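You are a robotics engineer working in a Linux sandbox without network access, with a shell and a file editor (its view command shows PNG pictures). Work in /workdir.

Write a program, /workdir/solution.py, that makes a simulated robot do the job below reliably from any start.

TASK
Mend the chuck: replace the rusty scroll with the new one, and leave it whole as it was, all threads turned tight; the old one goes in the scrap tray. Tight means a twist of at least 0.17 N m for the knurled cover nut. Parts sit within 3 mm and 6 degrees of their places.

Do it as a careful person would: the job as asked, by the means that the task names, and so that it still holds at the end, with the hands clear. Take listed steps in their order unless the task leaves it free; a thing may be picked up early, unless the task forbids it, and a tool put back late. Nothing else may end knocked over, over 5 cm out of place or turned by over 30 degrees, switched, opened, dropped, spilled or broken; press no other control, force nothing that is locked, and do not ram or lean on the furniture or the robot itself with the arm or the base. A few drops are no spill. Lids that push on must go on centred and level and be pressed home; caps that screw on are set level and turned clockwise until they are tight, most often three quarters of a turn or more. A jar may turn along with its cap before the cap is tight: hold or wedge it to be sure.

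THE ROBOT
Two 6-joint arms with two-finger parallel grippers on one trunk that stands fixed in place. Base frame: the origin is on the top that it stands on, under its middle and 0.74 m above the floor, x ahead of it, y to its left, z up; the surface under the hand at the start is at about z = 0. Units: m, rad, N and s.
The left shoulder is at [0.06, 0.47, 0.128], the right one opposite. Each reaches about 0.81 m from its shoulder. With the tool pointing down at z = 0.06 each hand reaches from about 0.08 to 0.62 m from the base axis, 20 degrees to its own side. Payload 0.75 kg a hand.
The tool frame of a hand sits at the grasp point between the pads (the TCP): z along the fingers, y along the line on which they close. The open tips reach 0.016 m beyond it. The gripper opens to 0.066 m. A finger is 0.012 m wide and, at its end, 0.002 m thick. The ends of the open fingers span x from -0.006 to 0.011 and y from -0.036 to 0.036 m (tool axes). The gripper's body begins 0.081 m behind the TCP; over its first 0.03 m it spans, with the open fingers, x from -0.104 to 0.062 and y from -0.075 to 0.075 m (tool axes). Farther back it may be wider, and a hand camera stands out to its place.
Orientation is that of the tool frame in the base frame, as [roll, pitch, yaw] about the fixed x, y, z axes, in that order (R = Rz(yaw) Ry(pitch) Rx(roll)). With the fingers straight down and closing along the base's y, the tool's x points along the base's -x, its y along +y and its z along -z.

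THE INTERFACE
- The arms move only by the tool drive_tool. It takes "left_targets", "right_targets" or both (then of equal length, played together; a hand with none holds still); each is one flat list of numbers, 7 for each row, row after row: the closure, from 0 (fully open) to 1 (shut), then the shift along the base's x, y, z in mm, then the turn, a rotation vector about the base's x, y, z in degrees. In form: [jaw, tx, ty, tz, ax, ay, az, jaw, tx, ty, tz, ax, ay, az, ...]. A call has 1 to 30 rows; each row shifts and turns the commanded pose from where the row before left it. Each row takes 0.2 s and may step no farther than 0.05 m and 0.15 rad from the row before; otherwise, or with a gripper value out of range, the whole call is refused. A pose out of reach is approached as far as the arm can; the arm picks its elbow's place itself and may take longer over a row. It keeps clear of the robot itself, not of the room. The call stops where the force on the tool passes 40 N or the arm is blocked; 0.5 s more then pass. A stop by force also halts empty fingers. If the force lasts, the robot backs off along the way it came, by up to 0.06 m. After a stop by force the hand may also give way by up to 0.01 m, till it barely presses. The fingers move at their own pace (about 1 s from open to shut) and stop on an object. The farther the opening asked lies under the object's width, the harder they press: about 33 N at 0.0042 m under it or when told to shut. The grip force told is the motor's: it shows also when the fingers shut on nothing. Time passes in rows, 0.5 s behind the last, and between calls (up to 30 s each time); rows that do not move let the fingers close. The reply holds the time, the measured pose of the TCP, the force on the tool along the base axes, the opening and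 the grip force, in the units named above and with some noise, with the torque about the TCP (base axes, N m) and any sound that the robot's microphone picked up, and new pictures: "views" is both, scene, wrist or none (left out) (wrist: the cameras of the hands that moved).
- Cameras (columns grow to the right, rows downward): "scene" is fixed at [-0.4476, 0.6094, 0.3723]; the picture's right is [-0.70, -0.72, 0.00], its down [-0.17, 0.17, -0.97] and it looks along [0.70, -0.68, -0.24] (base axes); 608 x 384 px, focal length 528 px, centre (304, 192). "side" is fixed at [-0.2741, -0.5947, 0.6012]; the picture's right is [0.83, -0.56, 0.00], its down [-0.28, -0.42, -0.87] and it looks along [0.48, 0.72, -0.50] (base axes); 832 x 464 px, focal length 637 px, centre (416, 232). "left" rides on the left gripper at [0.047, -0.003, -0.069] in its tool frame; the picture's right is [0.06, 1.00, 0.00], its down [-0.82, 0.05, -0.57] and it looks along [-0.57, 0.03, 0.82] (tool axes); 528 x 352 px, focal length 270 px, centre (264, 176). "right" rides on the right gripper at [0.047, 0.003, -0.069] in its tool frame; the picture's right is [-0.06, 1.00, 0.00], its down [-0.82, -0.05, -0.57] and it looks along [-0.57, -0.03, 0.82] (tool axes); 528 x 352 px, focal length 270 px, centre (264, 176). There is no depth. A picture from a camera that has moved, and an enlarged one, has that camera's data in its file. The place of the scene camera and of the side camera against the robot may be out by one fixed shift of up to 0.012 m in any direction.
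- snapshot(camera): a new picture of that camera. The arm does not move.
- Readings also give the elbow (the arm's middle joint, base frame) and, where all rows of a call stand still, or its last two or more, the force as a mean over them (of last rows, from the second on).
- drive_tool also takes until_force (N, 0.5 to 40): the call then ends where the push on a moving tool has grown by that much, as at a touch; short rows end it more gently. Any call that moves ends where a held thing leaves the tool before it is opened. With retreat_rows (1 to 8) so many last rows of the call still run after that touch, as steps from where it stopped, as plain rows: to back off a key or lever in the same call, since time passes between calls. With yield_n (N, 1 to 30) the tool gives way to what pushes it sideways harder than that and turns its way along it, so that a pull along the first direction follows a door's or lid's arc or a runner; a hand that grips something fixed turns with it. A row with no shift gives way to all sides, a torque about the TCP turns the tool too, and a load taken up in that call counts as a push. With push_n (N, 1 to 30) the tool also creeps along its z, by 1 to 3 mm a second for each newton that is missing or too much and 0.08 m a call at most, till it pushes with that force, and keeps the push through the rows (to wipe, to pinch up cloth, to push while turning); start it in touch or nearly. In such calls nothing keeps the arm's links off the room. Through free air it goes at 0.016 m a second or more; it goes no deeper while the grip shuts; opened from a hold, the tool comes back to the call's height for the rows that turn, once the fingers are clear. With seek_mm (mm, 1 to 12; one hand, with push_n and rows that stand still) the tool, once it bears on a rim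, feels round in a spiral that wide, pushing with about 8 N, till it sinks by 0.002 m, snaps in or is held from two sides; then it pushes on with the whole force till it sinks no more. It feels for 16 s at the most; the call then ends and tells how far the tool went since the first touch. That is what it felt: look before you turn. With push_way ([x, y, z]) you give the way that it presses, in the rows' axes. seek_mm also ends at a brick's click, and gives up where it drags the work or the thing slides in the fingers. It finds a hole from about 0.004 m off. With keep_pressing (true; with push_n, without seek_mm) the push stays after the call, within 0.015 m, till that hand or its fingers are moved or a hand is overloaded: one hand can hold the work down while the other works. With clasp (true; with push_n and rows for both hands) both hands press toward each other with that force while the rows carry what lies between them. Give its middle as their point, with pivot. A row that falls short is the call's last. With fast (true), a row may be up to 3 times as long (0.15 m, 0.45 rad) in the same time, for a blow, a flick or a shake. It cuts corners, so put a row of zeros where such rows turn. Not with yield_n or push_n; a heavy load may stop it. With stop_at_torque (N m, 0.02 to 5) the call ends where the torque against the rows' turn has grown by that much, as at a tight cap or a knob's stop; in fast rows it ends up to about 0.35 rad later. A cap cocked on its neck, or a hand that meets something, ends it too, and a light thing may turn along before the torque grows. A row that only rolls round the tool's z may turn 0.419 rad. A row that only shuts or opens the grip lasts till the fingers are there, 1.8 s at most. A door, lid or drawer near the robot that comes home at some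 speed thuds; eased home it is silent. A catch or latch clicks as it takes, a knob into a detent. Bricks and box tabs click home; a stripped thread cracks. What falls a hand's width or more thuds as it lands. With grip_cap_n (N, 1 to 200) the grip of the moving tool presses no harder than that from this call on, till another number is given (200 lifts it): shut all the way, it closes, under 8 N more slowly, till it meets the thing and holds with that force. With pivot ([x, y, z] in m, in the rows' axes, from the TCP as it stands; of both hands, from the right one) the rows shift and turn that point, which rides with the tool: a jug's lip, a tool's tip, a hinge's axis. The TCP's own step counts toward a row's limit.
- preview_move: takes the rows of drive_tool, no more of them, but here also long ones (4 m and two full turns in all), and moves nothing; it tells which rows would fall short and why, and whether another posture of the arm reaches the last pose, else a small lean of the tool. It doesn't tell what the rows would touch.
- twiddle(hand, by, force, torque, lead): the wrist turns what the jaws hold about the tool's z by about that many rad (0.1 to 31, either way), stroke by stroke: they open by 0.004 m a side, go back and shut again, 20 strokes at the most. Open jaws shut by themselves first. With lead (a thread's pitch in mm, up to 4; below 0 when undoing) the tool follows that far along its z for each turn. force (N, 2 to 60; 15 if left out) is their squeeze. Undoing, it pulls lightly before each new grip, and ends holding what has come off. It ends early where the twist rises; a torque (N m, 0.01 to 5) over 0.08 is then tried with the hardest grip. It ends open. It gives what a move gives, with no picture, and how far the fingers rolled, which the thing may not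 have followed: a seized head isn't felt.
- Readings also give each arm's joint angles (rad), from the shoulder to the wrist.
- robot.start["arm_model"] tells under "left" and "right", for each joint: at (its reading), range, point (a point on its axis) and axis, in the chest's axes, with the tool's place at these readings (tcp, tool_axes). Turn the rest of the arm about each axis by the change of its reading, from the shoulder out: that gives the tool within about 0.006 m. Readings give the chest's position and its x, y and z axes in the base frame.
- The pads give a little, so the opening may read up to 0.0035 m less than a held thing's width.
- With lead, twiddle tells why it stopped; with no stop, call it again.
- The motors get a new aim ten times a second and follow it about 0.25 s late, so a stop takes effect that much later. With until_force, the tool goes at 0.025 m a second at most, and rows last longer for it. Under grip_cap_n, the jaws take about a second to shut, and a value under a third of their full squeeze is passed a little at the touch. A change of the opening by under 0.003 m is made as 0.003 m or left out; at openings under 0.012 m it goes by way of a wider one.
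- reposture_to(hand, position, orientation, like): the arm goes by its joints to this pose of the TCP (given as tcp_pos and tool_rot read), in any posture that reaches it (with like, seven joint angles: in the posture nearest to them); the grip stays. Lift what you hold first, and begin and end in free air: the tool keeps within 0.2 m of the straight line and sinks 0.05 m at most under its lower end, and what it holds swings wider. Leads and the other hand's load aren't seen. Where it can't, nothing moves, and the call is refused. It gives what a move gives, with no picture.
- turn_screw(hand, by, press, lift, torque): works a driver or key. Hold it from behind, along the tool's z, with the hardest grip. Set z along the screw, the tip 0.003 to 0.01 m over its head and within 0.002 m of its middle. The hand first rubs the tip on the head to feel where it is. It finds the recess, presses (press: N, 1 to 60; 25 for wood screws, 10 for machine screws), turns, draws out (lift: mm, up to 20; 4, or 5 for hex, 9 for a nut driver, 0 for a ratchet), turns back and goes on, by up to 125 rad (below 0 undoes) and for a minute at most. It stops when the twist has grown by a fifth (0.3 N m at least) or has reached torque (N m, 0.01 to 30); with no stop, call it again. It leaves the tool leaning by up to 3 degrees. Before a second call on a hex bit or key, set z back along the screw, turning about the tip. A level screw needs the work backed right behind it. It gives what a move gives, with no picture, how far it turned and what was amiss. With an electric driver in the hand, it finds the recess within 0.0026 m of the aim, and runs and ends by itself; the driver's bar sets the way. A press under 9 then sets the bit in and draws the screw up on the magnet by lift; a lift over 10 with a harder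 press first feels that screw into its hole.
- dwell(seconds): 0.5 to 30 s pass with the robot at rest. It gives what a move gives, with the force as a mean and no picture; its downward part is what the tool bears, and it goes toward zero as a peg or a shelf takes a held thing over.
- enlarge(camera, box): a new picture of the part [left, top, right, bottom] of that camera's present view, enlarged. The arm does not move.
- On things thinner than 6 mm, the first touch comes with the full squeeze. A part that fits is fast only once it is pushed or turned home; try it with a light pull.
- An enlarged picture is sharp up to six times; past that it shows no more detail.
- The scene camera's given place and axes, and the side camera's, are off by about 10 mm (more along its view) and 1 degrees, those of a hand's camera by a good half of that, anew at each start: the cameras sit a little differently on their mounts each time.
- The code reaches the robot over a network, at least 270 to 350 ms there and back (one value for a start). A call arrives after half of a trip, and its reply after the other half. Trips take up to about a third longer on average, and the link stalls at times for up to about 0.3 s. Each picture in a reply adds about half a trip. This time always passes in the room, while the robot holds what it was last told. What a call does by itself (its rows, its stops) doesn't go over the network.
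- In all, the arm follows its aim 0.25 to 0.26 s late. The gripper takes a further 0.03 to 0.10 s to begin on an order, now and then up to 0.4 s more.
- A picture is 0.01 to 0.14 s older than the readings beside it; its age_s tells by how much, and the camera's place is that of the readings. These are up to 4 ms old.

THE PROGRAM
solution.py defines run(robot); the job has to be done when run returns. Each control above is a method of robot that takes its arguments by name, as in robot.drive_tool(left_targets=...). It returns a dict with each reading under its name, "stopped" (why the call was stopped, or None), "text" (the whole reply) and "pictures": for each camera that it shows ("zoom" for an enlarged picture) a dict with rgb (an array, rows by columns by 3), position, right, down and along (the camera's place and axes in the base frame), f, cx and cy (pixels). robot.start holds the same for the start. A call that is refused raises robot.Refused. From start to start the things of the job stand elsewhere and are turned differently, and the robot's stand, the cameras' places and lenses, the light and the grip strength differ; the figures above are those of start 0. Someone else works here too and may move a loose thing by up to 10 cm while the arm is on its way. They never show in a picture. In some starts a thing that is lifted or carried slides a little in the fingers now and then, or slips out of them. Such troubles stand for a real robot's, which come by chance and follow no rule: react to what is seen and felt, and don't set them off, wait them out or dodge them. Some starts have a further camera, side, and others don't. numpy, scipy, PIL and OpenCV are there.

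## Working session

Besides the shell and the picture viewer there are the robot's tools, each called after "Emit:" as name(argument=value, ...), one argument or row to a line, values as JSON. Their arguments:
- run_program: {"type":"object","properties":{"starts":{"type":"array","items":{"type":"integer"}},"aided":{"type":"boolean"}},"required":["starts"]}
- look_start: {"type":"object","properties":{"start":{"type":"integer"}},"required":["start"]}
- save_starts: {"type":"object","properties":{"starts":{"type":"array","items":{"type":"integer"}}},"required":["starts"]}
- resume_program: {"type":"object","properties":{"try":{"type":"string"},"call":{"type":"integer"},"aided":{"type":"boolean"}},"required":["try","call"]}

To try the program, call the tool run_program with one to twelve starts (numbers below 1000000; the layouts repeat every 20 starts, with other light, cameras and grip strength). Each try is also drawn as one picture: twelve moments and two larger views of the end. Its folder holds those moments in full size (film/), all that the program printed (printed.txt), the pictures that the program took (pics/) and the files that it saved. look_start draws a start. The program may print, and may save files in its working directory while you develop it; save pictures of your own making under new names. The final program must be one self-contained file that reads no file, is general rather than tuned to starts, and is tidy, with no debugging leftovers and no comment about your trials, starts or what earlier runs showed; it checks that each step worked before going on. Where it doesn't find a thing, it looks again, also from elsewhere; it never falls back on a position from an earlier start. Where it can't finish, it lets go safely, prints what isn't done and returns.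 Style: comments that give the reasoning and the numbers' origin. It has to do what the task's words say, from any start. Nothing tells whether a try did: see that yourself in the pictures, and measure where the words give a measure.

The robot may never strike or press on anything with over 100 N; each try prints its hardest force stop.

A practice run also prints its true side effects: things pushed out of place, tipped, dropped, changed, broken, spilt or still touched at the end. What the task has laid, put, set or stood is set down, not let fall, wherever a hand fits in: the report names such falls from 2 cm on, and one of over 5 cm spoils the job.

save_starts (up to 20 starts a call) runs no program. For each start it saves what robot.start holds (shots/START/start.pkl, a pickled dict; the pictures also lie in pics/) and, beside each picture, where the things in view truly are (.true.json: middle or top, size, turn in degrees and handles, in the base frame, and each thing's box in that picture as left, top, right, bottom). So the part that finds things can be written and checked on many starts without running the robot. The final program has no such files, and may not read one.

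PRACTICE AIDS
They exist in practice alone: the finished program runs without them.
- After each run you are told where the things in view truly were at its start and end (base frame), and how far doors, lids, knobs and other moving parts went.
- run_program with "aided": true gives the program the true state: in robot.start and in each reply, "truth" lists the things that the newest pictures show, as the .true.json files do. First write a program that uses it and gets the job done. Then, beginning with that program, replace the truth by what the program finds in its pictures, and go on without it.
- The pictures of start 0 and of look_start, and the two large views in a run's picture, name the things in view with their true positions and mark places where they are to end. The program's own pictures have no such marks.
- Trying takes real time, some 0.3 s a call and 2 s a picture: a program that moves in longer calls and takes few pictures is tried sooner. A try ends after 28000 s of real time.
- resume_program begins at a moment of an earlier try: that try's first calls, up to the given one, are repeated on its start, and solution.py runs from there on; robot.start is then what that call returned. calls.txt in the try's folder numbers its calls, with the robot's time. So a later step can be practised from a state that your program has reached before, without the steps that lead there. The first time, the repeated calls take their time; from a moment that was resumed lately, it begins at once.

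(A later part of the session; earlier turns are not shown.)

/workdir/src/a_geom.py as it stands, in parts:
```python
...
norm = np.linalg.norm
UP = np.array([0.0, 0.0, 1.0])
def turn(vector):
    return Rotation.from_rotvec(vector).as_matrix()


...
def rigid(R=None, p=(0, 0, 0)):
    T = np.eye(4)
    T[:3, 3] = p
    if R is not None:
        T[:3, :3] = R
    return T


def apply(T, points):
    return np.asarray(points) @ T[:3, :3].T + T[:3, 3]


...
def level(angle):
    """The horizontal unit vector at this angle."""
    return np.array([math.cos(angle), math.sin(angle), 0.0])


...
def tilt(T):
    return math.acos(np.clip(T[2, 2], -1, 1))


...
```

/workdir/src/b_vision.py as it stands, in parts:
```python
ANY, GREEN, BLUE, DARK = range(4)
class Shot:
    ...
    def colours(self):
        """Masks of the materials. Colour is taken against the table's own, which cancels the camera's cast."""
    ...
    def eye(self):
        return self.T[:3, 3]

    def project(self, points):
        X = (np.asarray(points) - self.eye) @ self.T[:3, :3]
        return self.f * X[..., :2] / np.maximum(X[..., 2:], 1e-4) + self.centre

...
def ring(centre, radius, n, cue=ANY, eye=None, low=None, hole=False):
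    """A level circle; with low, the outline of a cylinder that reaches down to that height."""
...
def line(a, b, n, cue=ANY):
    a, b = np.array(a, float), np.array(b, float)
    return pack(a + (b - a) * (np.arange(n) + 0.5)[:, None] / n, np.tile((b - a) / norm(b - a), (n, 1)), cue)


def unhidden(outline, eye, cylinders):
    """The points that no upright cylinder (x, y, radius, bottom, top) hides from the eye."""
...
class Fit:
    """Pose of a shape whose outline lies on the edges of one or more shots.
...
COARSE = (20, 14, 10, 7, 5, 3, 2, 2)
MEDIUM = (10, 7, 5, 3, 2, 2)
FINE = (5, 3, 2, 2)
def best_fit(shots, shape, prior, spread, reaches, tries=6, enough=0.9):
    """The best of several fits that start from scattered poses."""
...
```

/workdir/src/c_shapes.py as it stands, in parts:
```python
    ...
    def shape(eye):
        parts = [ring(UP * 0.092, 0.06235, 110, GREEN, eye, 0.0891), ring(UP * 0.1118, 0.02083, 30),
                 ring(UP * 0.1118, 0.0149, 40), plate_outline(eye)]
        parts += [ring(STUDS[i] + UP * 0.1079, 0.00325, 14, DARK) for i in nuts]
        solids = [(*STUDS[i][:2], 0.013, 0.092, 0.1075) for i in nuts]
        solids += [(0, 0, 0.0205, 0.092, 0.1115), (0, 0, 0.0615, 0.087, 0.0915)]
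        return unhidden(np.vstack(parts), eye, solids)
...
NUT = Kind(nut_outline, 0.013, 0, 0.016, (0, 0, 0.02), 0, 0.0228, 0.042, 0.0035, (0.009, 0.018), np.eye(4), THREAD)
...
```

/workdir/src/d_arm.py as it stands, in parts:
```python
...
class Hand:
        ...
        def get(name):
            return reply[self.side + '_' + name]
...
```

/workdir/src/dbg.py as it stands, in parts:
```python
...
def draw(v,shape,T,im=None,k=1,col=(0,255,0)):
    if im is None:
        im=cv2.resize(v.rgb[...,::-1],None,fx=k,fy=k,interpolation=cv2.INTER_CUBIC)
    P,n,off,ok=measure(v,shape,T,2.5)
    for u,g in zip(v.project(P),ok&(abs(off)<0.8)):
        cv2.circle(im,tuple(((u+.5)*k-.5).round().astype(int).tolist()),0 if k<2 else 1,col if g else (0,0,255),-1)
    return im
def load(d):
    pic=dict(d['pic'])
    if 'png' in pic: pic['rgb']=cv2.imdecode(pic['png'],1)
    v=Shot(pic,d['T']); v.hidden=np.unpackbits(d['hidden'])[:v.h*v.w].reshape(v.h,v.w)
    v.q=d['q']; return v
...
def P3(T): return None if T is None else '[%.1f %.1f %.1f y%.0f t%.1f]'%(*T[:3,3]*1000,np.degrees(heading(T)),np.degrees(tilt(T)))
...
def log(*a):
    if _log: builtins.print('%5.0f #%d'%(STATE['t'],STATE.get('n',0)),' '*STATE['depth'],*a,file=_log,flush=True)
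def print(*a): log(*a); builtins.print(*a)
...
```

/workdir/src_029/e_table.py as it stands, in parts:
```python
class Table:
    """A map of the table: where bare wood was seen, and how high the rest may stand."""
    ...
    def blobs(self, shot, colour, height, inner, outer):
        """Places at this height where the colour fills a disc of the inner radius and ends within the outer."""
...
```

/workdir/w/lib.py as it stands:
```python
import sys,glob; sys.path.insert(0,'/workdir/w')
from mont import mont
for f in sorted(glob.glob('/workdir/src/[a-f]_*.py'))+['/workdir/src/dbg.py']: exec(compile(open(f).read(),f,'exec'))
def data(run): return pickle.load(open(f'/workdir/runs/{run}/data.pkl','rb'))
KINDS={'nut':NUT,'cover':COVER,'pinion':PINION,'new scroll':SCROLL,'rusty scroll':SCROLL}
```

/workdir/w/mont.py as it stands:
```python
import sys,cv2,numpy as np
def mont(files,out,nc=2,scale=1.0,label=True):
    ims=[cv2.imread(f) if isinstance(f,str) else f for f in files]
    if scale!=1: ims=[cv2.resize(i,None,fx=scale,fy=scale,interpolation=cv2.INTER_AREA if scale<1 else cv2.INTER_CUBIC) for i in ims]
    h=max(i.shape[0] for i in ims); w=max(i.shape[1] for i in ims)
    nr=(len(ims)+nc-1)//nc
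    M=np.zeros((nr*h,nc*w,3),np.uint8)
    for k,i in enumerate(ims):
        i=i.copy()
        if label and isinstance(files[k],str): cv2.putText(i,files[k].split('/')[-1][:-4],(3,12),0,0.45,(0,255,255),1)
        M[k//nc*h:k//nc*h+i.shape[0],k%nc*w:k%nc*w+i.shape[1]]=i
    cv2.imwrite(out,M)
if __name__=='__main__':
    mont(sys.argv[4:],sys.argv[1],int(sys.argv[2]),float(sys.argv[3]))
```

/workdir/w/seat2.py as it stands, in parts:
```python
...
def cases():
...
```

View /workdir/w/a.png

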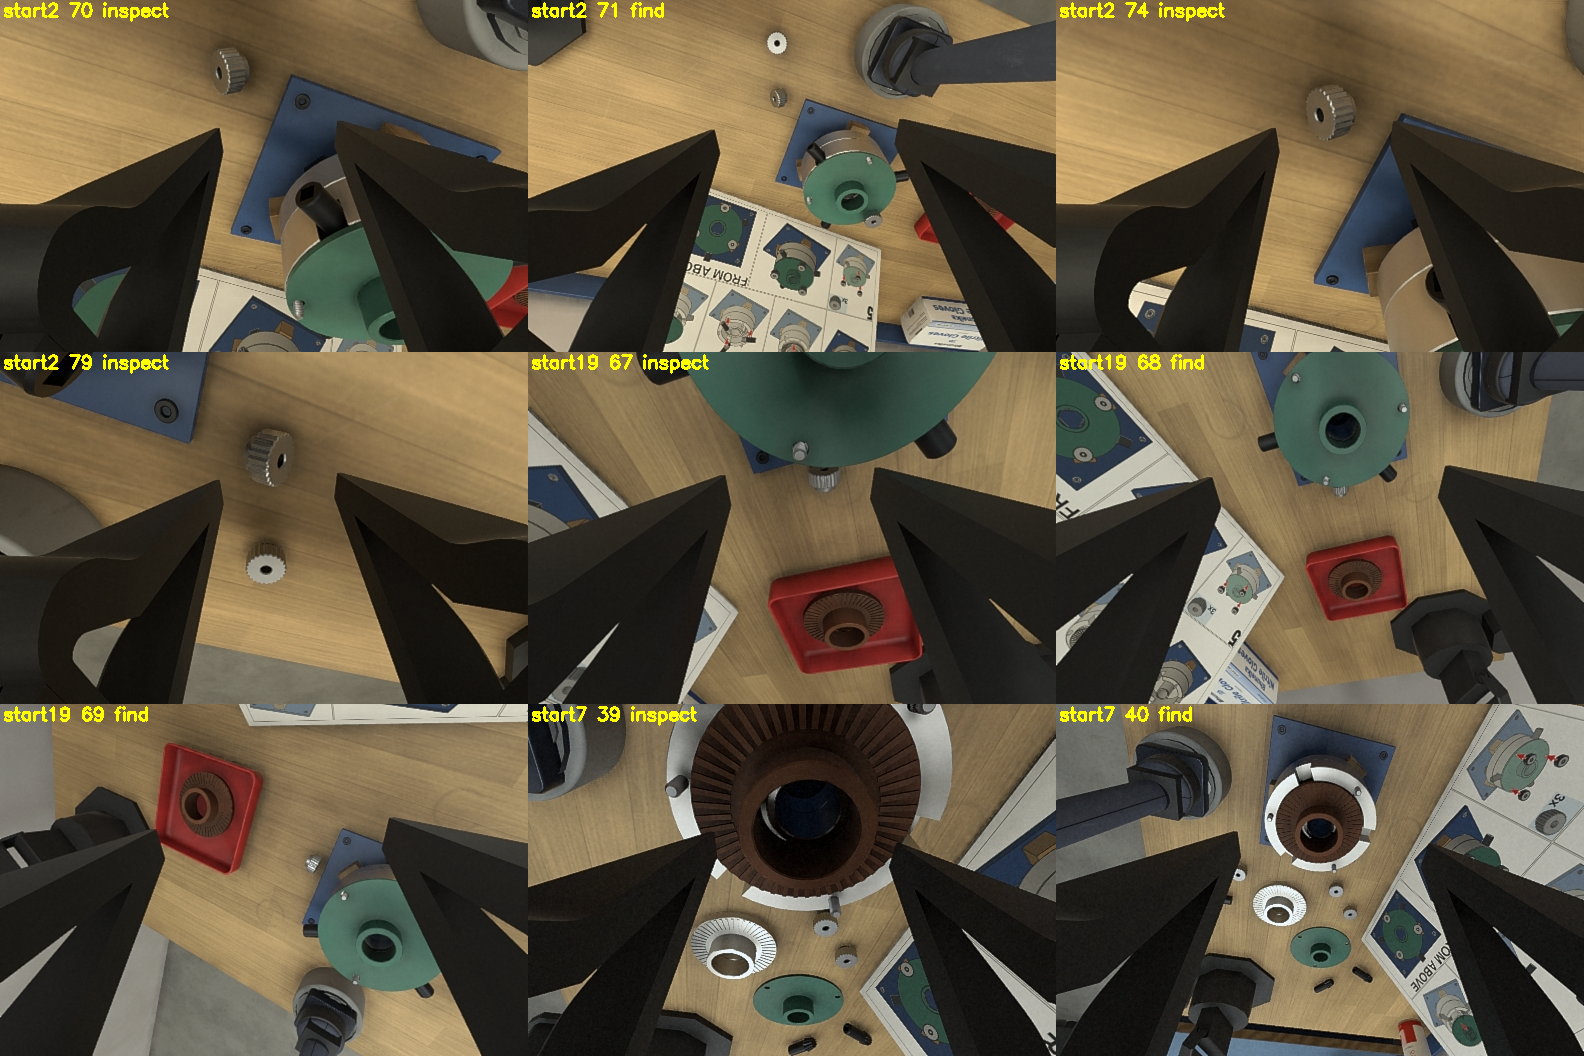

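```bash
cd /workdir && python3 - <<'E'
exec(open('/workdir/w/lib.py').read())
import json
ims=[]
for cam in ('scene','side'):
    im=cv2.imread(f'start0/pics/000_{cam}.png'); j=json.load(open(f'start0/pics/000_{cam}.json'))
    pr=lambda P:(j['f']*((P-j['position'])@np.array([j['right'],j['down']]).T)/((P-j['position'])@np.array(j['along']))[:,None]+[j['cx'],j['cy']])
    for c,r,zs in (((0,0),0.06,(0,0.13)),((-0.1,0),0.06,(0.2,0.3,0.4))):
        for z in zs:
            for u in pr(ring(np.array([*c,z]),r,40)[:,:3]): cv2.circle(im,tuple(u.round().astype(int).tolist()),1,(0,255,0),-1)
    ims.append(cv2.resize(im,(832,int(832*im.shape[0]/im.shape[1])))[:464])
mont(ims,'/workdir/w/a.png',2,1.0)
E
python3 - <<'E'
exec(open('/workdir/w/lib.py').read())
for f in sorted(glob.glob('/workdir/runs/031_*')):
    D,kw=data(f.split('/')[-1]); out=[]; top=0; held=False
    for n,k,r in kw['calls']:
        if 'right_targets' in k and r['right_gripper_force']>20:
            rows=np.array(k['right_targets']).reshape(-1,7); top=max(top,r['right_tcp_pos'][2]*1000+(rows[:,3].cumsum()-rows[:,3].sum()).max()); held=held or abs(rows[:,1:3].sum(0)).max()>20
        elif 'right_targets' in k:
            if held: out.append(int(top))
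            top=0; held=False
    print(f.split('_')[-1],out)
E
```

```text
start0 [162, 160, 157, 171, 158, 165, 154, 173, 140, 140, 156, 160, 153]
start1 [152, 163, 156, 163, 163, 156, 156, 157, 137, 179, 164, 137, 153, 157, 151, 151]
start12 [154, 159, 151, 216, 304, 336, 308, 156, 309, 336, 307, 198, 152, 146, 143]
start16 [164, 157, 159, 181, 155, 152, 151, 144, 134, 134, 137, 151, 146, 148, 147]
start17 [165, 159, 157, 163, 154, 158, 208, 143, 138, 137, 211, 147, 146, 152, 149]
start18 [152, 158, 157, 169, 156, 156, 153, 145, 136, 136, 138, 141, 148, 150, 149]
start19 [152, 164, 155, 164, 154, 188, 153, 186, 139, 164, 139, 150, 164]
start2 [156, 335, 98, 162, 188, 157, 173, 153, 141, 134, 181, 132, 165, 144, 70]
start32 [157, 157, 151, 216, 314, 339, 142, 157, 307, 330, 137, 201, 153, 146, 148]
start4 [168, 162, 162, 167, 152, 161, 152, 160, 142, 136, 138, 145, 156, 151, 149]
start6 [160, 166, 154, 167, 158, 216, 152, 157, 138, 210, 198, 146, 153, 152, 148]
start7 [157, 160, 153, 169, 153, 177, 153]
```

View /workdir/w/a.png

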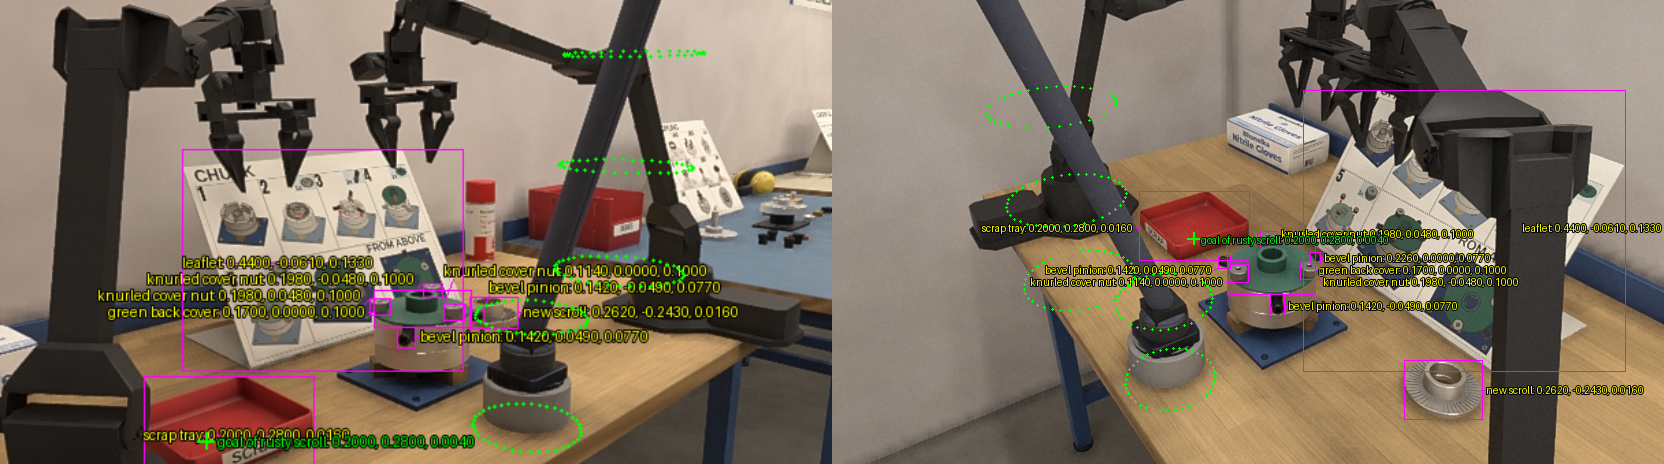

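```bash
cd /workdir && python3 - <<'E'
exec(open('/workdir/w/lib.py').read())
D,kw=data('031_start12')
for n,k,r in kw['calls']:
    if 1060<r['t']<1074 and 'right_targets' in k: print(r['t'],r['right_tcp_pos'],r['right_joint angles'],r['stopped'])
E
sed -n '/== 10/,/== 11/p' runs/031_start12/log.txt | cut -c1-150 | head -8
echo; grep -B4 'enter FAIL' runs/031_start1/log.txt runs/031_start4/log.txt runs/031_start19/log.txt | cut -d/ -f2- | sed 's/log.txt//' | grep -v inspect | cut -c4-150
echo; grep -B14 'run_down FAIL' runs/031_start6/log.txt | cut -c1-130; echo; grep -E 'cover|== 5|== 14' runs/031_start16/log.txt | cut -c1-150; grep -B3 'set_down FAIL' runs/031_start32/log.txt | cut -c1-150
```

```text
 1050 #563  == 10 new scroll cp call 563
 1059 #566   inspect new scroll ok pic42 s0.93/160 [152.7 -335.4 0.4 y0 t0.3] true [ 160 -340   16] y170 t0 d[-0.5  0.2 -0.1]
 1073 #577   descend FAIL e[-1.4 -0.1 30.3  0.3  0.8  1.8] F[1.  0.5 2. ]
 1073 #577  pick FAIL w0.0627 g0
 1080 #582   inspect new scroll ok pic43 s0.93/164 [152.8 -335.1 0.8 y0 t0.6] true [ 160 -340   16] y170 t0 d[0.1 0.2 0.3]
 1098 #593   descend FAIL e[-0.8 -1.6 32.   0.4 -0.5 -4. ] F[-1.6 -0.4  1.6]
 1098 #593  pick FAIL w0.0627 g0
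 1105 #598   inspect new scroll ok pic44 s0.91/164 [153.1 -336.0 0.6 y0 t0.7] true [ 160 -340   16] y170 t0 d[ 0.4 -0.8 -0.1]

_start1/- 1163 #688    measure_held pic52 s0.89/55 rel [-15.9  -0.3   9.5] -0.2 [34.5 -256.1 33.3 y-57 t3.0] true [  35 -264   31] y-138 t93
_start1/- 1172 #691   measure_held pic53 s0.52/56 rel [-16.6  -0.3  11.8] -0.2 [138.5 53.1 123.5 y-59 t0.6] true [140  47 125] y-163 t86
_start1/- 1193 #707   touch e[-1.2  1.   8.2] Fz 2.8
_start1/- 1198 #710   touch e[ 1.5 -5.  14.8] Fz -3.4
_start1/: 1200 #711  enter FAIL
_start1/- 1201 #713   measure_held pic54 s0.75/56 rel [-15.7  -0.2   8.8] -0.3 [137.9 59.2 130.5 y-60 t0.5] true [140  52 131] y-150 t90
_start1/- 1219 #728   touch e[-0.2 -1.9 16.1] Fz -0.4
_start1/- 1220 #729   touch e[ 1.3 -6.2 26.2] Fz -1.8
_start1/: 1222 #730  enter FAIL
_start1/- 1223 #732   measure_held pic55 s0.74/57 rel [-15.7  -0.1   8.9] -0.3 [139.8 56.7 128.2 y-59 t0.5] true [142  49 129] y-150 t90
_start1/- 1234 #741   touch e[ 0.1  0.1 20.9] Fz -1.9
_start1/- 1241 #744   touch e[ 1.3 -1.5 10.1] Fz 4.7
_start1/: 1243 #745  enter FAIL

_start4/- 1056 #582   measure_held pic44 s0.73/131 rel [ 5.4  0.1 30.5] 0.4 [175.0 -49.6 118.7 y39 t0.5] true [170 -52 134] y-180 t0
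_start4/- 1072 #594   touch e[ 1.7  0.8 38.5] Fz 1.2
_start4/- 1081 #596   touch e[-0.4  1.2 25.1] Fz -3.6
_start4/- 1081 #597   measure_held pic45 s0.86/125 rel [ 6.4 -0.  30.7] -4.5 [174.8 -48.1 74.4 y40 t4.9] true [170 -49  90] y-179 t4
_start4/: 1084 #598  enter FAIL
_start4/- 1086 #600   measure_held pic46 s0.75/123 rel [ 7.   0.1 30.2] -4.8 [175.9 -48.7 117.2 y40 t0.5] true [170 -51 133] y-179 t0
_start4/- 1100 #610   touch e[-0.   2.9 38.4] Fz -1.3
_start4/- 1114 #612   touch e[-0.8 -0.6 24.9] Fz -2.3
_start4/- 1114 #613   measure_held pic47 s0.88/131 rel [ 5.8  0.  30.4] -2.0 [175.0 -47.0 74.2 y40 t4.2] true [170 -51  90] y-178 t5
_start4/: 1117 #614  enter FAIL

_start19/- 1133 #660    measure_held pic52 s0.74/46 rel [-16.7   0.    8.8] -0.0 [33.7 -153.0 31.0 y3 t3.3] true [  38 -165   32] y-74 t93
_start19/- 1141 #662   measure_held pic53 s0.72/47 rel [-16.7   0.1   8.8] -0.1 [140.4 56.3 124.5 y-62 t0.6] true [140  48 125] y-148 t90
_start19/- 1155 #673   touch e[-0.4  0.8  5.2] Fz 1.4
_start19/- 1159 #675   touch e[ 2.2 -0.8  9.6] Fz 1.6
_start19/: 1161 #676  enter FAIL

 1549 #888   inspect nut ok pic66 s0.88/104 [31.7 -157.2 0.7 y2 t0.1] true [  49 -159    8] y26 t0 d[-0.1  0.1  0.7]
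 1563 #900    measure_held pic67 s0.78/77 rel [-0.7 -0.1 20.7] -0.7 [32.1 -157.0 22.5 y2 t0.9] true [  49 -158   31] y26 t0
 1569 #902   measure_held pic68 s0.81/77 rel [-0.6 -0.  20.6] -1.0 [95.6 -46.3 128.8 y62 t0.1] true [116 -50 137] y86 t1
 1586 #915   touch e[-0.7  0.2  5.6] Fz 6.1
 1586 #915  enter ok
 1716 #977   stroke 5.6->-1.03 STOP Tz -0.25 e[ 1.  -1.2 18.3] F[-1. -1. -1.]
 1744 #1000  tighten drag 0.12 Tz [0.05, -0.02, 0.41, 0.38, 0.34, 0.32, 0.31, 0.31, 0.36]
 1747 #1003  seated nut ok pic69 s0.94/104 d[-0.9 -0.2  1.3] true [114 -50 100] y47 t0
 1747 #1003  == 17 nut cp call 1003
 1754 #1006   inspect nut ok pic70 s0.81/104 [247.6 -177.7 -1.3 y-28 t0.0] true [ 262 -187    8] y-11 t0 d[-0.5 -0.4 -1.3]
 1767 #1018    measure_held pic71 s0.71/75 rel [ 0.4 -0.  16.8] 1.9 [247.7 -177.1 22.7 y-28 t1.6] true [ 262 -186   31] y-11 t0
 1777 #1021   measure_held pic72 s0.72/75 rel [-0.4 -0.1 17.8] 2.1 [178.0 -93.6 127.4 y152 t0.8] true [ 196 -100  135] y169 t1
 1790 #1031   touch e[0.  0.4 7.1] Fz -3.2
 1790 #1031  enter ok
 1955 #1112  run_down FAIL

  678 #384  == 5 cover cp call 384
 1174 #703  == 14 cover cp call 703
 1193 #709   inspect cover ok pic59 s0.94/181 [378.6 -410.4 1.8 y35 t0.3] true [ 377 -411   12] y-174 t0 d[ 41.  -66.    1.8]
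 1232 #737  seated cover ok pic62 s0.83/181 d[ 0.4 -0.1 -0.6] true [170 -50 100] y150 t0
  769 #425  free_spot [520.0 -392.0 9.0 y-88 t3.0]
  790 #429   measure_held pic29 s0.74/57 rel [-16.   -0.3  10.5] -0.3 [519.5 -386.4 42.7 y-88 t2.9] true [ 524 -399   40] y-145 t93
  803 #439   touch e[ 0.9 -0.9 16.5] Fz 0.5
  804 #440  set_down FAILTraceback (most recent call last):
  File "<stdin>", line 4, in <module>
KeyError: 't'
```

```bash
cd /workdir && grep -h 'seated' runs/031_*/log.txt | python3 -c "
import sys,re,numpy as np
np.set_printoptions(precision=2,suppress=True)
R={}
for l in sys.stdin:
    m=re.search(r'seated (.*?) (ok|FAIL) pic\d+ s([\d.]+)/\d+ d\[(.*?)\]',l); R.setdefault(m[1],[]).append([float(m[3]),*map(float,m[4].split())])
for k,a in R.items(): a=np.array(a); print(k,len(a),a.min(0),a.mean(0),a.max(0))
"
python3 - <<'E'
import glob,re
z=[]
for f in sorted(glob.glob('/workdir/runs/031_*/log.txt')):
    L=open(f).read().split('== 15')
    if len(L)<2: continue
    L=L[1].splitlines()
    z.append((f.split('/')[-2][4:],[re.search(r'e\[(.*?)\]',L[i-1])[1].split()[2] if 'touch' in L[i-1] else 'seek' for i,l in enumerate(L) if 'enter' in l]))
for a in z: print(a)
E
```

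```text
new scroll 11 [ 0.65 -0.4   0.4  -2.2 ] [ 0.75  0.48  0.77 -1.69] [ 0.85  1.2   1.4  -1.3 ]
pinion 33 [ 0.52 -1.9  -1.4  -1.9 ] [ 0.66 -0.43 -0.02 -1.18] [ 0.81  1.    1.2  -0.4 ]
cover 11 [ 0.75 -0.4  -0.8  -1.3 ] [ 0.82  0.1   0.4  -0.5 ] [ 0.86  0.9   1.3  -0.1 ]
nut 25 [ 0.76 -1.   -1.2  -1.1 ] [ 0.84 -0.45 -0.39  0.6 ] [0.96 0.1  0.4  1.7 ]
('start0', ['7.8'])
('start1', ['seek', '5.3', '6.7'])
('start12', ['5.7', '5.7', '7.4'])
('start16', ['6.5', '6.8', '6.4'])
('start17', ['5.9', '6.1', '5.9'])
('start18', ['seek', '7.7', '6.4'])
('start19', ['8.'])
('start2', ['6.5'])
('start32', ['5.9', '6.4', '6.9'])
('start4', ['seek', '7.5', '6.2'])
('start6', ['6.8', '5.6', '7.1', '6.7'])
```

```bash
cd /workdir && python3 - <<'E'
exec(open('/workdir/w/lib.py').read())
D,kw=data('031_start12')
for n,k,r in kw['calls']:
    if 1058<r.get('t',0)<1076 and 'right_targets' in k: print(r['t'],np.array(k['right_targets']).reshape(-1,7)[:,1:].sum(0).round(1),r['right_tcp_pos'],r['right_joint angles'],r['stopped'])
E
grep -n -i -E 'short|clear|itself' runs/031_start12/calls.txt | head -5 | cut -c1-300; sed -n '567,570p' runs/031_start12/calls.txt | cut -c1-300
```

```text
1058.7 [-104.6   47.4 -148.     0.     0.9   23.1] [0.1636, -0.3337, 0.1581] [0.929, -0.627, 0.0, 2.358, -0.007, 1.396, 0.532] None
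1062.2 [  -3.2   -1.7 -102.1    1.     2.2  -59.9] [0.1575, -0.3366, 0.0607] [0.913, -0.503, 0.0, 2.634, 0.026, 0.995, 1.506] None
1063.3 [  1.4  -0.6 -11.6  -0.3  -0.7  -2.3] [0.1574, -0.3368, 0.0603] [0.913, -0.501, 0.0, 2.634, 0.026, 0.993, 1.506] None
1064.4 [  1.3  -0.7 -19.2  -0.3  -0.8  -2.3] [0.1573, -0.3369, 0.0602] [0.913, -0.501, 0.0, 2.635, 0.026, 0.993, 1.508] None
1065.5 [  1.5  -0.6 -25.   -0.3  -0.8  -2.2] [0.1574, -0.3373, 0.0601] [0.913, -0.501, 0.0, 2.635, 0.026, 0.993, 1.508] None
1066.6 [  1.4  -0.3 -27.9  -0.2  -0.8  -2.1] [0.1573, -0.3374, 0.06] [0.911, -0.501, 0.0, 2.635, 0.026, 0.993, 1.508] None
1067.7 [  1.4  -0.2 -30.8  -0.2  -0.8  -2.1] [0.1576, -0.3373, 0.0599] [0.913, -0.501, 0.0, 2.635, 0.026, 0.991, 1.513] None
1068.8 [  1.2  -0.4 -30.7  -0.3  -0.8  -1.8] [0.1575, -0.3374, 0.0598] [0.913, -0.501, 0.0, 2.635, 0.026, 0.991, 1.513] None
1069.9 [  1.3  -0.3 -30.6  -0.3  -0.8  -1.8] [0.1575, -0.3375, 0.0597] [0.913, -0.501, 0.0, 2.637, 0.026, 0.991, 1.513] None
1071.0 [  1.4  -0.1 -30.5  -0.3  -0.8  -1.8] [0.1576, -0.3374, 0.0596] [0.913, -0.501, 0.0, 2.637, 0.026, 0.99, 1.513] None
1072.1 [  1.3  -0.3 -30.4  -0.3  -0.8  -1.8] [0.1575, -0.3372, 0.0593] [0.913, -0.501, 0.0, 2.637, 0.026, 0.99, 1.513] None
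1073.2 [  1.3  -0.3 -30.3  -0.3  -0.8  -1.8] [0.1575, -0.3373, 0.0592] [0.911, -0.501, 0.0, 2.637, 0.026, 0.99, 1.513] None
1074.5 [0. 0. 0. 0. 0. 0.] [0.1574, -0.3373, 0.0591] [0.911, -0.501, 0.0, 2.637, 0.026, 0.99, 1.513] None
1075.8 [ 2.5  3.4 41.7  1.2 -0.9  0. ] [0.1579, -0.336, 0.0933] [0.915, -0.581, 0.0, 2.559, 0.024, 1.138, 1.518] None
567 1062.2 s drive_tool
568 1063.3 s drive_tool
569 1064.4 s drive_tool
570 1065.5 s drive_tool
```

```bash
cd /workdir && cat > w/t4.py <<'E'
exec(open('/workdir/w/lib.py').read())
HC,RC=0.0046,0.0085
def whole_nut(eye):
    parts=[ring(UP*0.0157,0.00334,24,DARK),ring(UP*0,0.00334,24,DARK,hole=True),ring(UP*0,RC,40),ring(UP*HC,0.012,56),ring(UP*0.016,0.012,56)]
    for radius,z0,z1,n in ((0.012,HC,0.016,10),(RC,0,HC,4)):
        half=math.acos(min(1,radius/norm(eye[:2])))
        for a in (half,-half):
            w=radius*level(math.atan2(eye[1],eye[0])+a); parts.append(line(w+UP*z0,w+UP*z1,n))
    return unhidden(np.vstack(parts),eye,[(0,0,0.0118,HC+0.0001,0.0156),(0,0,RC-0.0002,0.0001,HC+0.0001)])
def toppled(p,yaw,t):
    R=turn(UP*yaw)@turn([0,t,0]); z=max(0.012*math.sin(t)+0.0058*abs(math.cos(t)),0)
    return rigid(R,p*[1,1,0]+UP*(z if t<2 else 0.0058)-R@(UP*0.0103))
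if __name__=='__main__':
  ims=[]; tb=Table()
  for run,I in (('031_start2',(70,71,72,73,74,75,79)),('031_start19',(69,70)),('030_start8',(53,54,55,50))):
    D,kw=data(run)
    for i in I:
        v=load(D[i]); B=tb.blobs(v,'steel',0.012,*NUT.blob)
        tr=[t for t in D[i]['truth'] if 'nut' in t['name'] and (t['tilt']>5 or i==50) and t['centre'][2]<0.02]
        if not tr: continue
        c=np.array(tr[0]['centre']); off={'031_start2':[-0.009,0,0],'031_start19':[-0.003,0.005,0],'030_start8':[0.005 if i>50 else 0.022,-0.02 if i>50 else -0.008,0]}[run]
        d=[norm((b-c-off)[:2]) for b in B]
        if not d or min(d)>0.03: print(run,i,'no blob',tr[0]['tilt']); continue
        p=B[int(np.argmin(d))]; F=[]
        sp=[0.005,0.005,0.002,0.05,0.05,0.15]
        for t,yaws in ((0,[0]),(np.pi,[0]),(0.98,range(0,360,20)),(np.pi/2,range(0,360,20))):
            fs=[Fit([v],whole_nut if t else nut_outline,toppled(p,rad(a),t),sp,MEDIUM) for a in yaws]
            F.append(max(fs,key=lambda f:f.score))
        print(run,i,'tilt',tr[0]['tilt'],'dist %.2f'%norm(v.eye-p),['%.2f/%d y%.0f t%.0f'%(f.score,f.points,np.degrees(math.atan2(f.T[1,2],f.T[0,2])),np.degrees(tilt(f.T))) for f in F])
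        f=max(F,key=lambda f:f.score); im=draw(v,nut_outline if f is F[0] else whole_nut,f.T,k=4); u=(v.project(p+UP*0.01)*4).astype(int)
        im=cv2.copyMakeBorder(im,200,200,200,200,0); ims.append(im[u[1]+50:u[1]+350,u[0]+50:u[0]+350])
  mont(ims,'/workdir/w/a.png',5,1.0)
E
python3 w/t4.py
```

```text
031_start2 70 tilt 56 dist 0.18 ['0.42/104 y-143 t1', '0.42/175 y-69 t178', '0.73/150 y-69 t57', '0.51/158 y132 t96']
031_start2 71 tilt 56 dist 0.40 ['0.57/104 y-180 t0', '0.63/177 y-43 t179', '0.84/148 y-71 t53', '0.64/168 y-63 t88']
031_start2 72 tilt 56 dist 0.39 ['0.61/104 y-60 t0', '0.48/178 y-158 t179', '0.79/141 y-66 t56', '0.62/157 y-51 t92']
031_start2 73 tilt 56 dist 0.40 ['0.86/104 y84 t3', '0.60/178 y-101 t176', '0.85/130 y-68 t53', '0.62/155 y-41 t90']
031_start2 74 tilt 56 dist 0.15 ['0.41/104 y-156 t3', '0.41/175 y-76 t174', '0.69/143 y-74 t55', '0.39/163 y-3 t94']
031_start2 75 no blob 56
031_start2 79 no blob 56
031_start19 69 tilt 90 dist 0.38 ['0.59/104 y14 t1', '0.37/178 y-145 t179', '0.67/135 y-7 t56', '0.75/161 y-102 t93']
031_start19 70 tilt 90 dist 0.37 ['0.40/104 y147 t1', '0.34/177 y-158 t179', '0.68/139 y164 t55', '0.79/133 y-100 t91']
030_start8 53 tilt 180 dist 0.14 ['0.62/104 y-4 t3', '0.69/172 y6 t180', '0.57/137 y160 t54', '0.51/158 y159 t91']
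030_start8 54 tilt 180 dist 0.14 ['0.62/104 y69 t1', '0.71/174 y-35 t178', '0.47/153 y159 t61', '0.54/123 y-2 t92']
030_start8 55 tilt 180 dist 0.15 ['0.62/104 y-45 t1', '0.68/175 y99 t179', '0.46/136 y88 t59', '0.53/156 y91 t90']
030_start8 50 tilt 0 dist 0.14 ['0.24/62 y-46 t1', '0.39/92 y86 t180', '0.42/96 y173 t60', '0.44/98 y-99 t91']
```

View /workdir/w/a.png

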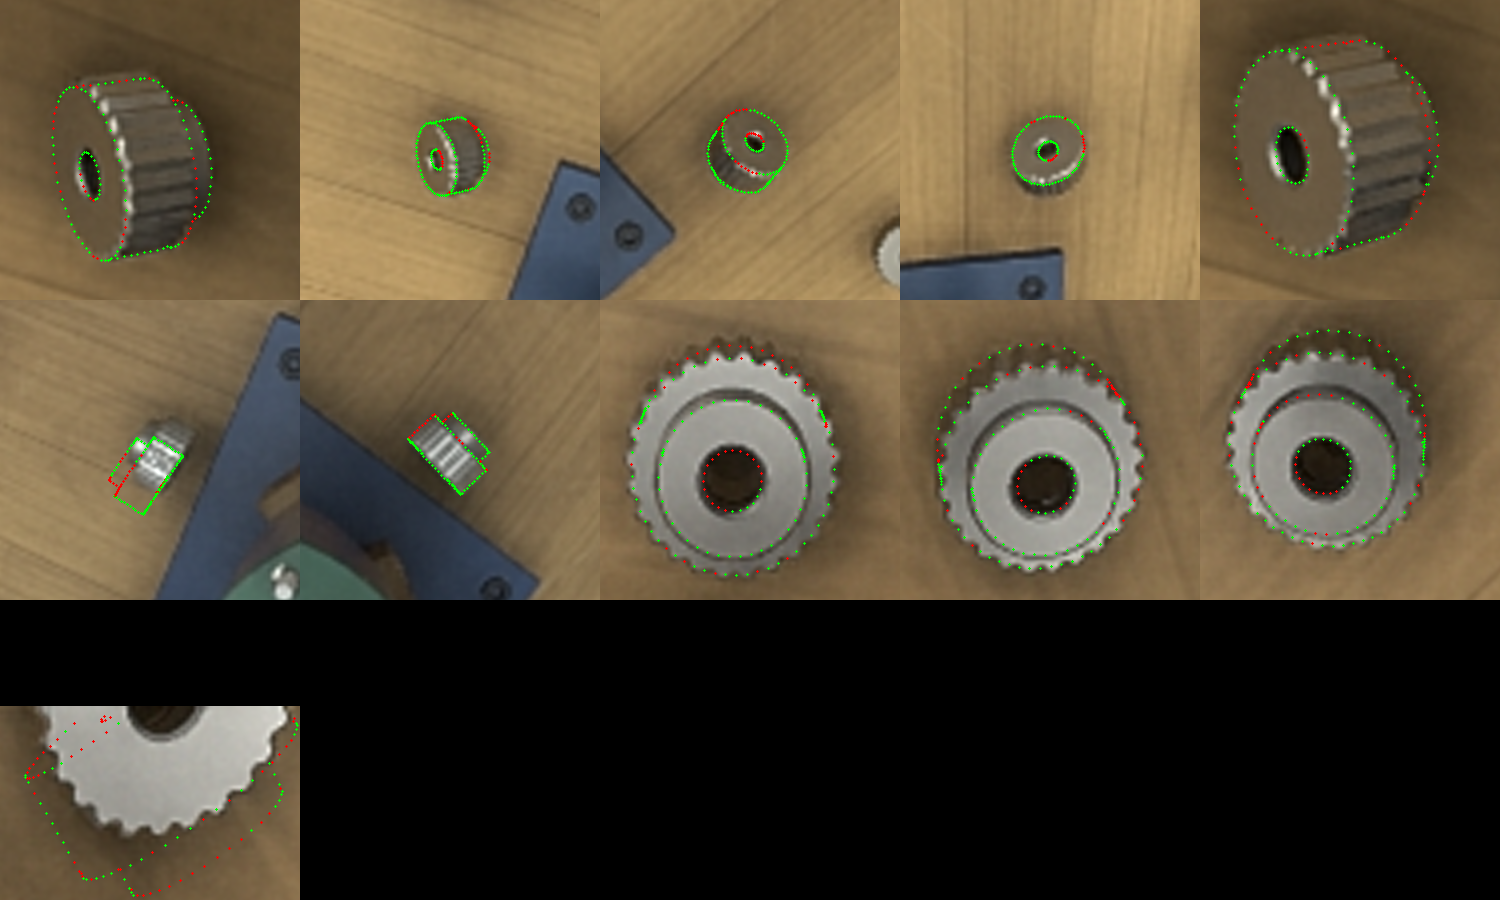

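```bash
cd /workdir && cat > w/t5.py <<'E'
exec(open('/workdir/w/t4.py').read().split("if __name__")[0])
def grey(v):
    logs = np.log(cv2.GaussianBlur(v.img, (0, 0), 0.8) + 10)
    red, yellow, light = logs[..., 0] - logs[..., 1], logs[..., 1] - logs[..., 2], logs.mean(2)
    table = (abs(red - 0.19) < 0.13) & (abs(yellow - 0.36) < 0.17) & (light > 4.3)
    usual = [np.median(c[table]) for c in (red, yellow, light)] if table.mean() > 0.03 else (0.19, 0.34, 4.9)
    red, yellow, light = red - usual[0], yellow - usual[1], light - usual[2]
    v.colours['grey']=(yellow < -0.11) & (red > -0.3) & (red < 0.03)
    return v
tb=Table(); cases=[]
for run,I,t in (('031_start2',(70,74,75,79),0.98),('030_start8',(53,54,55),np.pi)):
    D,kw=data(run)
    for i in I:
        v=grey(load(D[i])); B=tb.blobs(v,'grey',0.012,*NUT.blob)
        c=np.array([0.094,-0.121,0] if t<2 else [0.273,-0.437,0]); p=min(B,key=lambda b:norm(b-c)); print(run,i,len(B),p)
        if i==75: continue
        f=max([Fit([v],whole_nut,toppled(p,rad(a),t),[0.005,0.005,0.002,0.05,0.05,0.15],COARSE) for a in (range(0,360,20) if t<2 else [0])],key=lambda f:f.score)
        cases.append((v,f.T)); print('   ',f.score,P3(f.T))
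for HC in (0.004,0.005,0.006):
    print(HC,end=' ')
    for RC in (0.0083,0.0086,0.0089,0.0092):
        print([round(Fit([v],whole_nut,T,[0.005,0.005,0.004,0.05,0.05,0.15],MEDIUM).score*100) for v,T in cases],end=' ')
    print()
E
python3 w/t5.py
```

```text
031_start2 70 6 [ 0.096 -0.116  0.   ]
    0.6711409395973155 [92.1 -111.7 6.0 y-63 t55.9]
031_start2 74 1 [ 0.096 -0.116  0.   ]
    0.7083333333333334 [92.9 -111.5 5.1 y-63 t56.1]
031_start2 75 18 [ 0.136 -0.032  0.   ]
031_start2 79 5 [ 0.096 -0.116  0.   ]
    0.6959459459459459 [92.7 -111.4 7.0 y-77 t56.8]
030_start8 53 1 [ 0.276 -0.424  0.   ]
    0.7017543859649122 [279.4 -425.8 10.0 y180 t179.1]
030_start8 54 2 [ 0.28  -0.424  0.   ]
    0.7542857142857143 [278.6 -425.4 12.1 y180 t177.5]
030_start8 55 1 [ 0.28  -0.424  0.   ]
    0.6571428571428571 [277.5 -426.3 14.9 y180 t179.7]Traceback (most recent call last):
  File "/workdir/w/t5.py", line 20, in <module>
    print(HC,end=' ')
    ~~~~~^^^^^^^^^^^^
TypeError: print() got an unexpected keyword argument 'end'
```

```bash
cd /workdir && echo "print=builtins.print" >> w/lib.py && python3 w/t5.py | tail -3
```

```text
0.004 [71, 70, 66, 67, 73, 78] [70, 68, 62, 65, 74, 72] [72, 62, 60, 73, 70, 69] [67, 69, 57, 67, 62, 75] 
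0.005 [68, 75, 68, 71, 75, 76] [64, 71, 71, 66, 72, 67] [64, 73, 66, 69, 71, 65] [65, 71, 68, 68, 66, 64] 
0.006 [76, 72, 75, 75, 70, 72] [66, 69, 75, 67, 67, 67] [66, 68, 72, 72, 66, 70] [67, 70, 74, 69, 64, 59] 
```

```bash
cd /workdir && sed -i 's/^HC,RC=.*/HC,RC=0.006,0.008/; s/z=max(0.012\*math.sin(t)+0.0058\*abs(math.cos(t)),0)/z=0.012*math.sin(t)+0.005*abs(math.cos(t))/; s/(z if t<2 else 0.0058)-R@(UP\*0.0103)/z-R@(UP*0.011)/' w/t4.py && cat > w/t6.py <<'E'
exec(open('/workdir/w/t5.py').read().split("for HC in")[0])
for RC in (0.0078,0.008,0.0082): print(RC,[round(Fit([v],whole_nut,T,[0.005,0.005,0.004,0.05,0.05,0.15],MEDIUM).score*100) for v,T in cases])
RC=0.008
sp=[0.005,0.005,0.003,0.015,0.015,0.001]
for v,T in cases[3:]:
    p=apply(T,UP*0.011); print('inverted nut, upright model',round(best_fit([v],nut_outline,toppled(p,0,0),np.array(sp),COARSE,tries=8,enough=0.8).score,2))
S=[]
for f in sorted(glob.glob('/workdir/runs/031_*')):
    D,kw=data(f.split('/')[-1])
    for i,d in enumerate(D):
        if d['tag']=='inspect' and d.get('part')=='nut' and d['fit'][2,3]<0.01:
            v=load(d); a=Fit([v],nut_outline,d['fit'],sp,FINE)
            if a.score<0.6: continue
            p=d['fit'][:3,3]
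            b=Fit([v],whole_nut,toppled(p,0,np.pi),sp,COARSE)
            c=max([Fit([v],whole_nut,toppled(p,rad(a_),t),[0.005,0.005,0.002,0.05,0.05,0.15],MEDIUM) for a_ in range(0,360,40) for t in (0.98,1.57)],key=lambda f:f.score)
            S.append((a.score,b.score,c.score))
S=np.array(S); print(len(S),S.min(0),S.mean(0),S.max(0),(S[:,0:1]-S[:,1:]).min(0))
E
python3 w/t6.py
```

```text
031_start2 70 6 [ 0.096 -0.116  0.   ]
    0.7631578947368421 [93.0 -111.1 6.1 y-74 t54.6]
031_start2 74 1 [ 0.096 -0.116  0.   ]
    0.7945205479452054 [92.9 -111.3 7.1 y-77 t55.6]
031_start2 75 18 [ 0.136 -0.032  0.   ]
031_start2 79 5 [ 0.096 -0.116  0.   ]
    0.7702702702702703 [93.5 -110.7 9.4 y-74 t55.5]
030_start8 53 1 [ 0.276 -0.424  0.   ]
    0.6706586826347305 [278.0 -426.0 15.8 y180 t175.0]
030_start8 54 2 [ 0.28  -0.424  0.   ]
    0.6609195402298851 [278.3 -426.7 16.1 y180 t178.7]
030_start8 55 1 [ 0.28  -0.424  0.   ]
    0.6896551724137931 [278.0 -426.3 14.9 y180 t178.3]
0.0078 [78, 78, 76, 74, 59, 64]
0.008 [80, 77, 73, 72, 67, 73]
0.0082 [81, 77, 74, 70, 72, 73]
inverted nut, upright model 0.6
inverted nut, upright model 0.68
inverted nut, upright model 0.64
29 [0.6923 0.2659 0.3972] [0.8196 0.3936 0.522 ] [0.9808 0.4602 0.6589] [0.3157 0.1686]
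```

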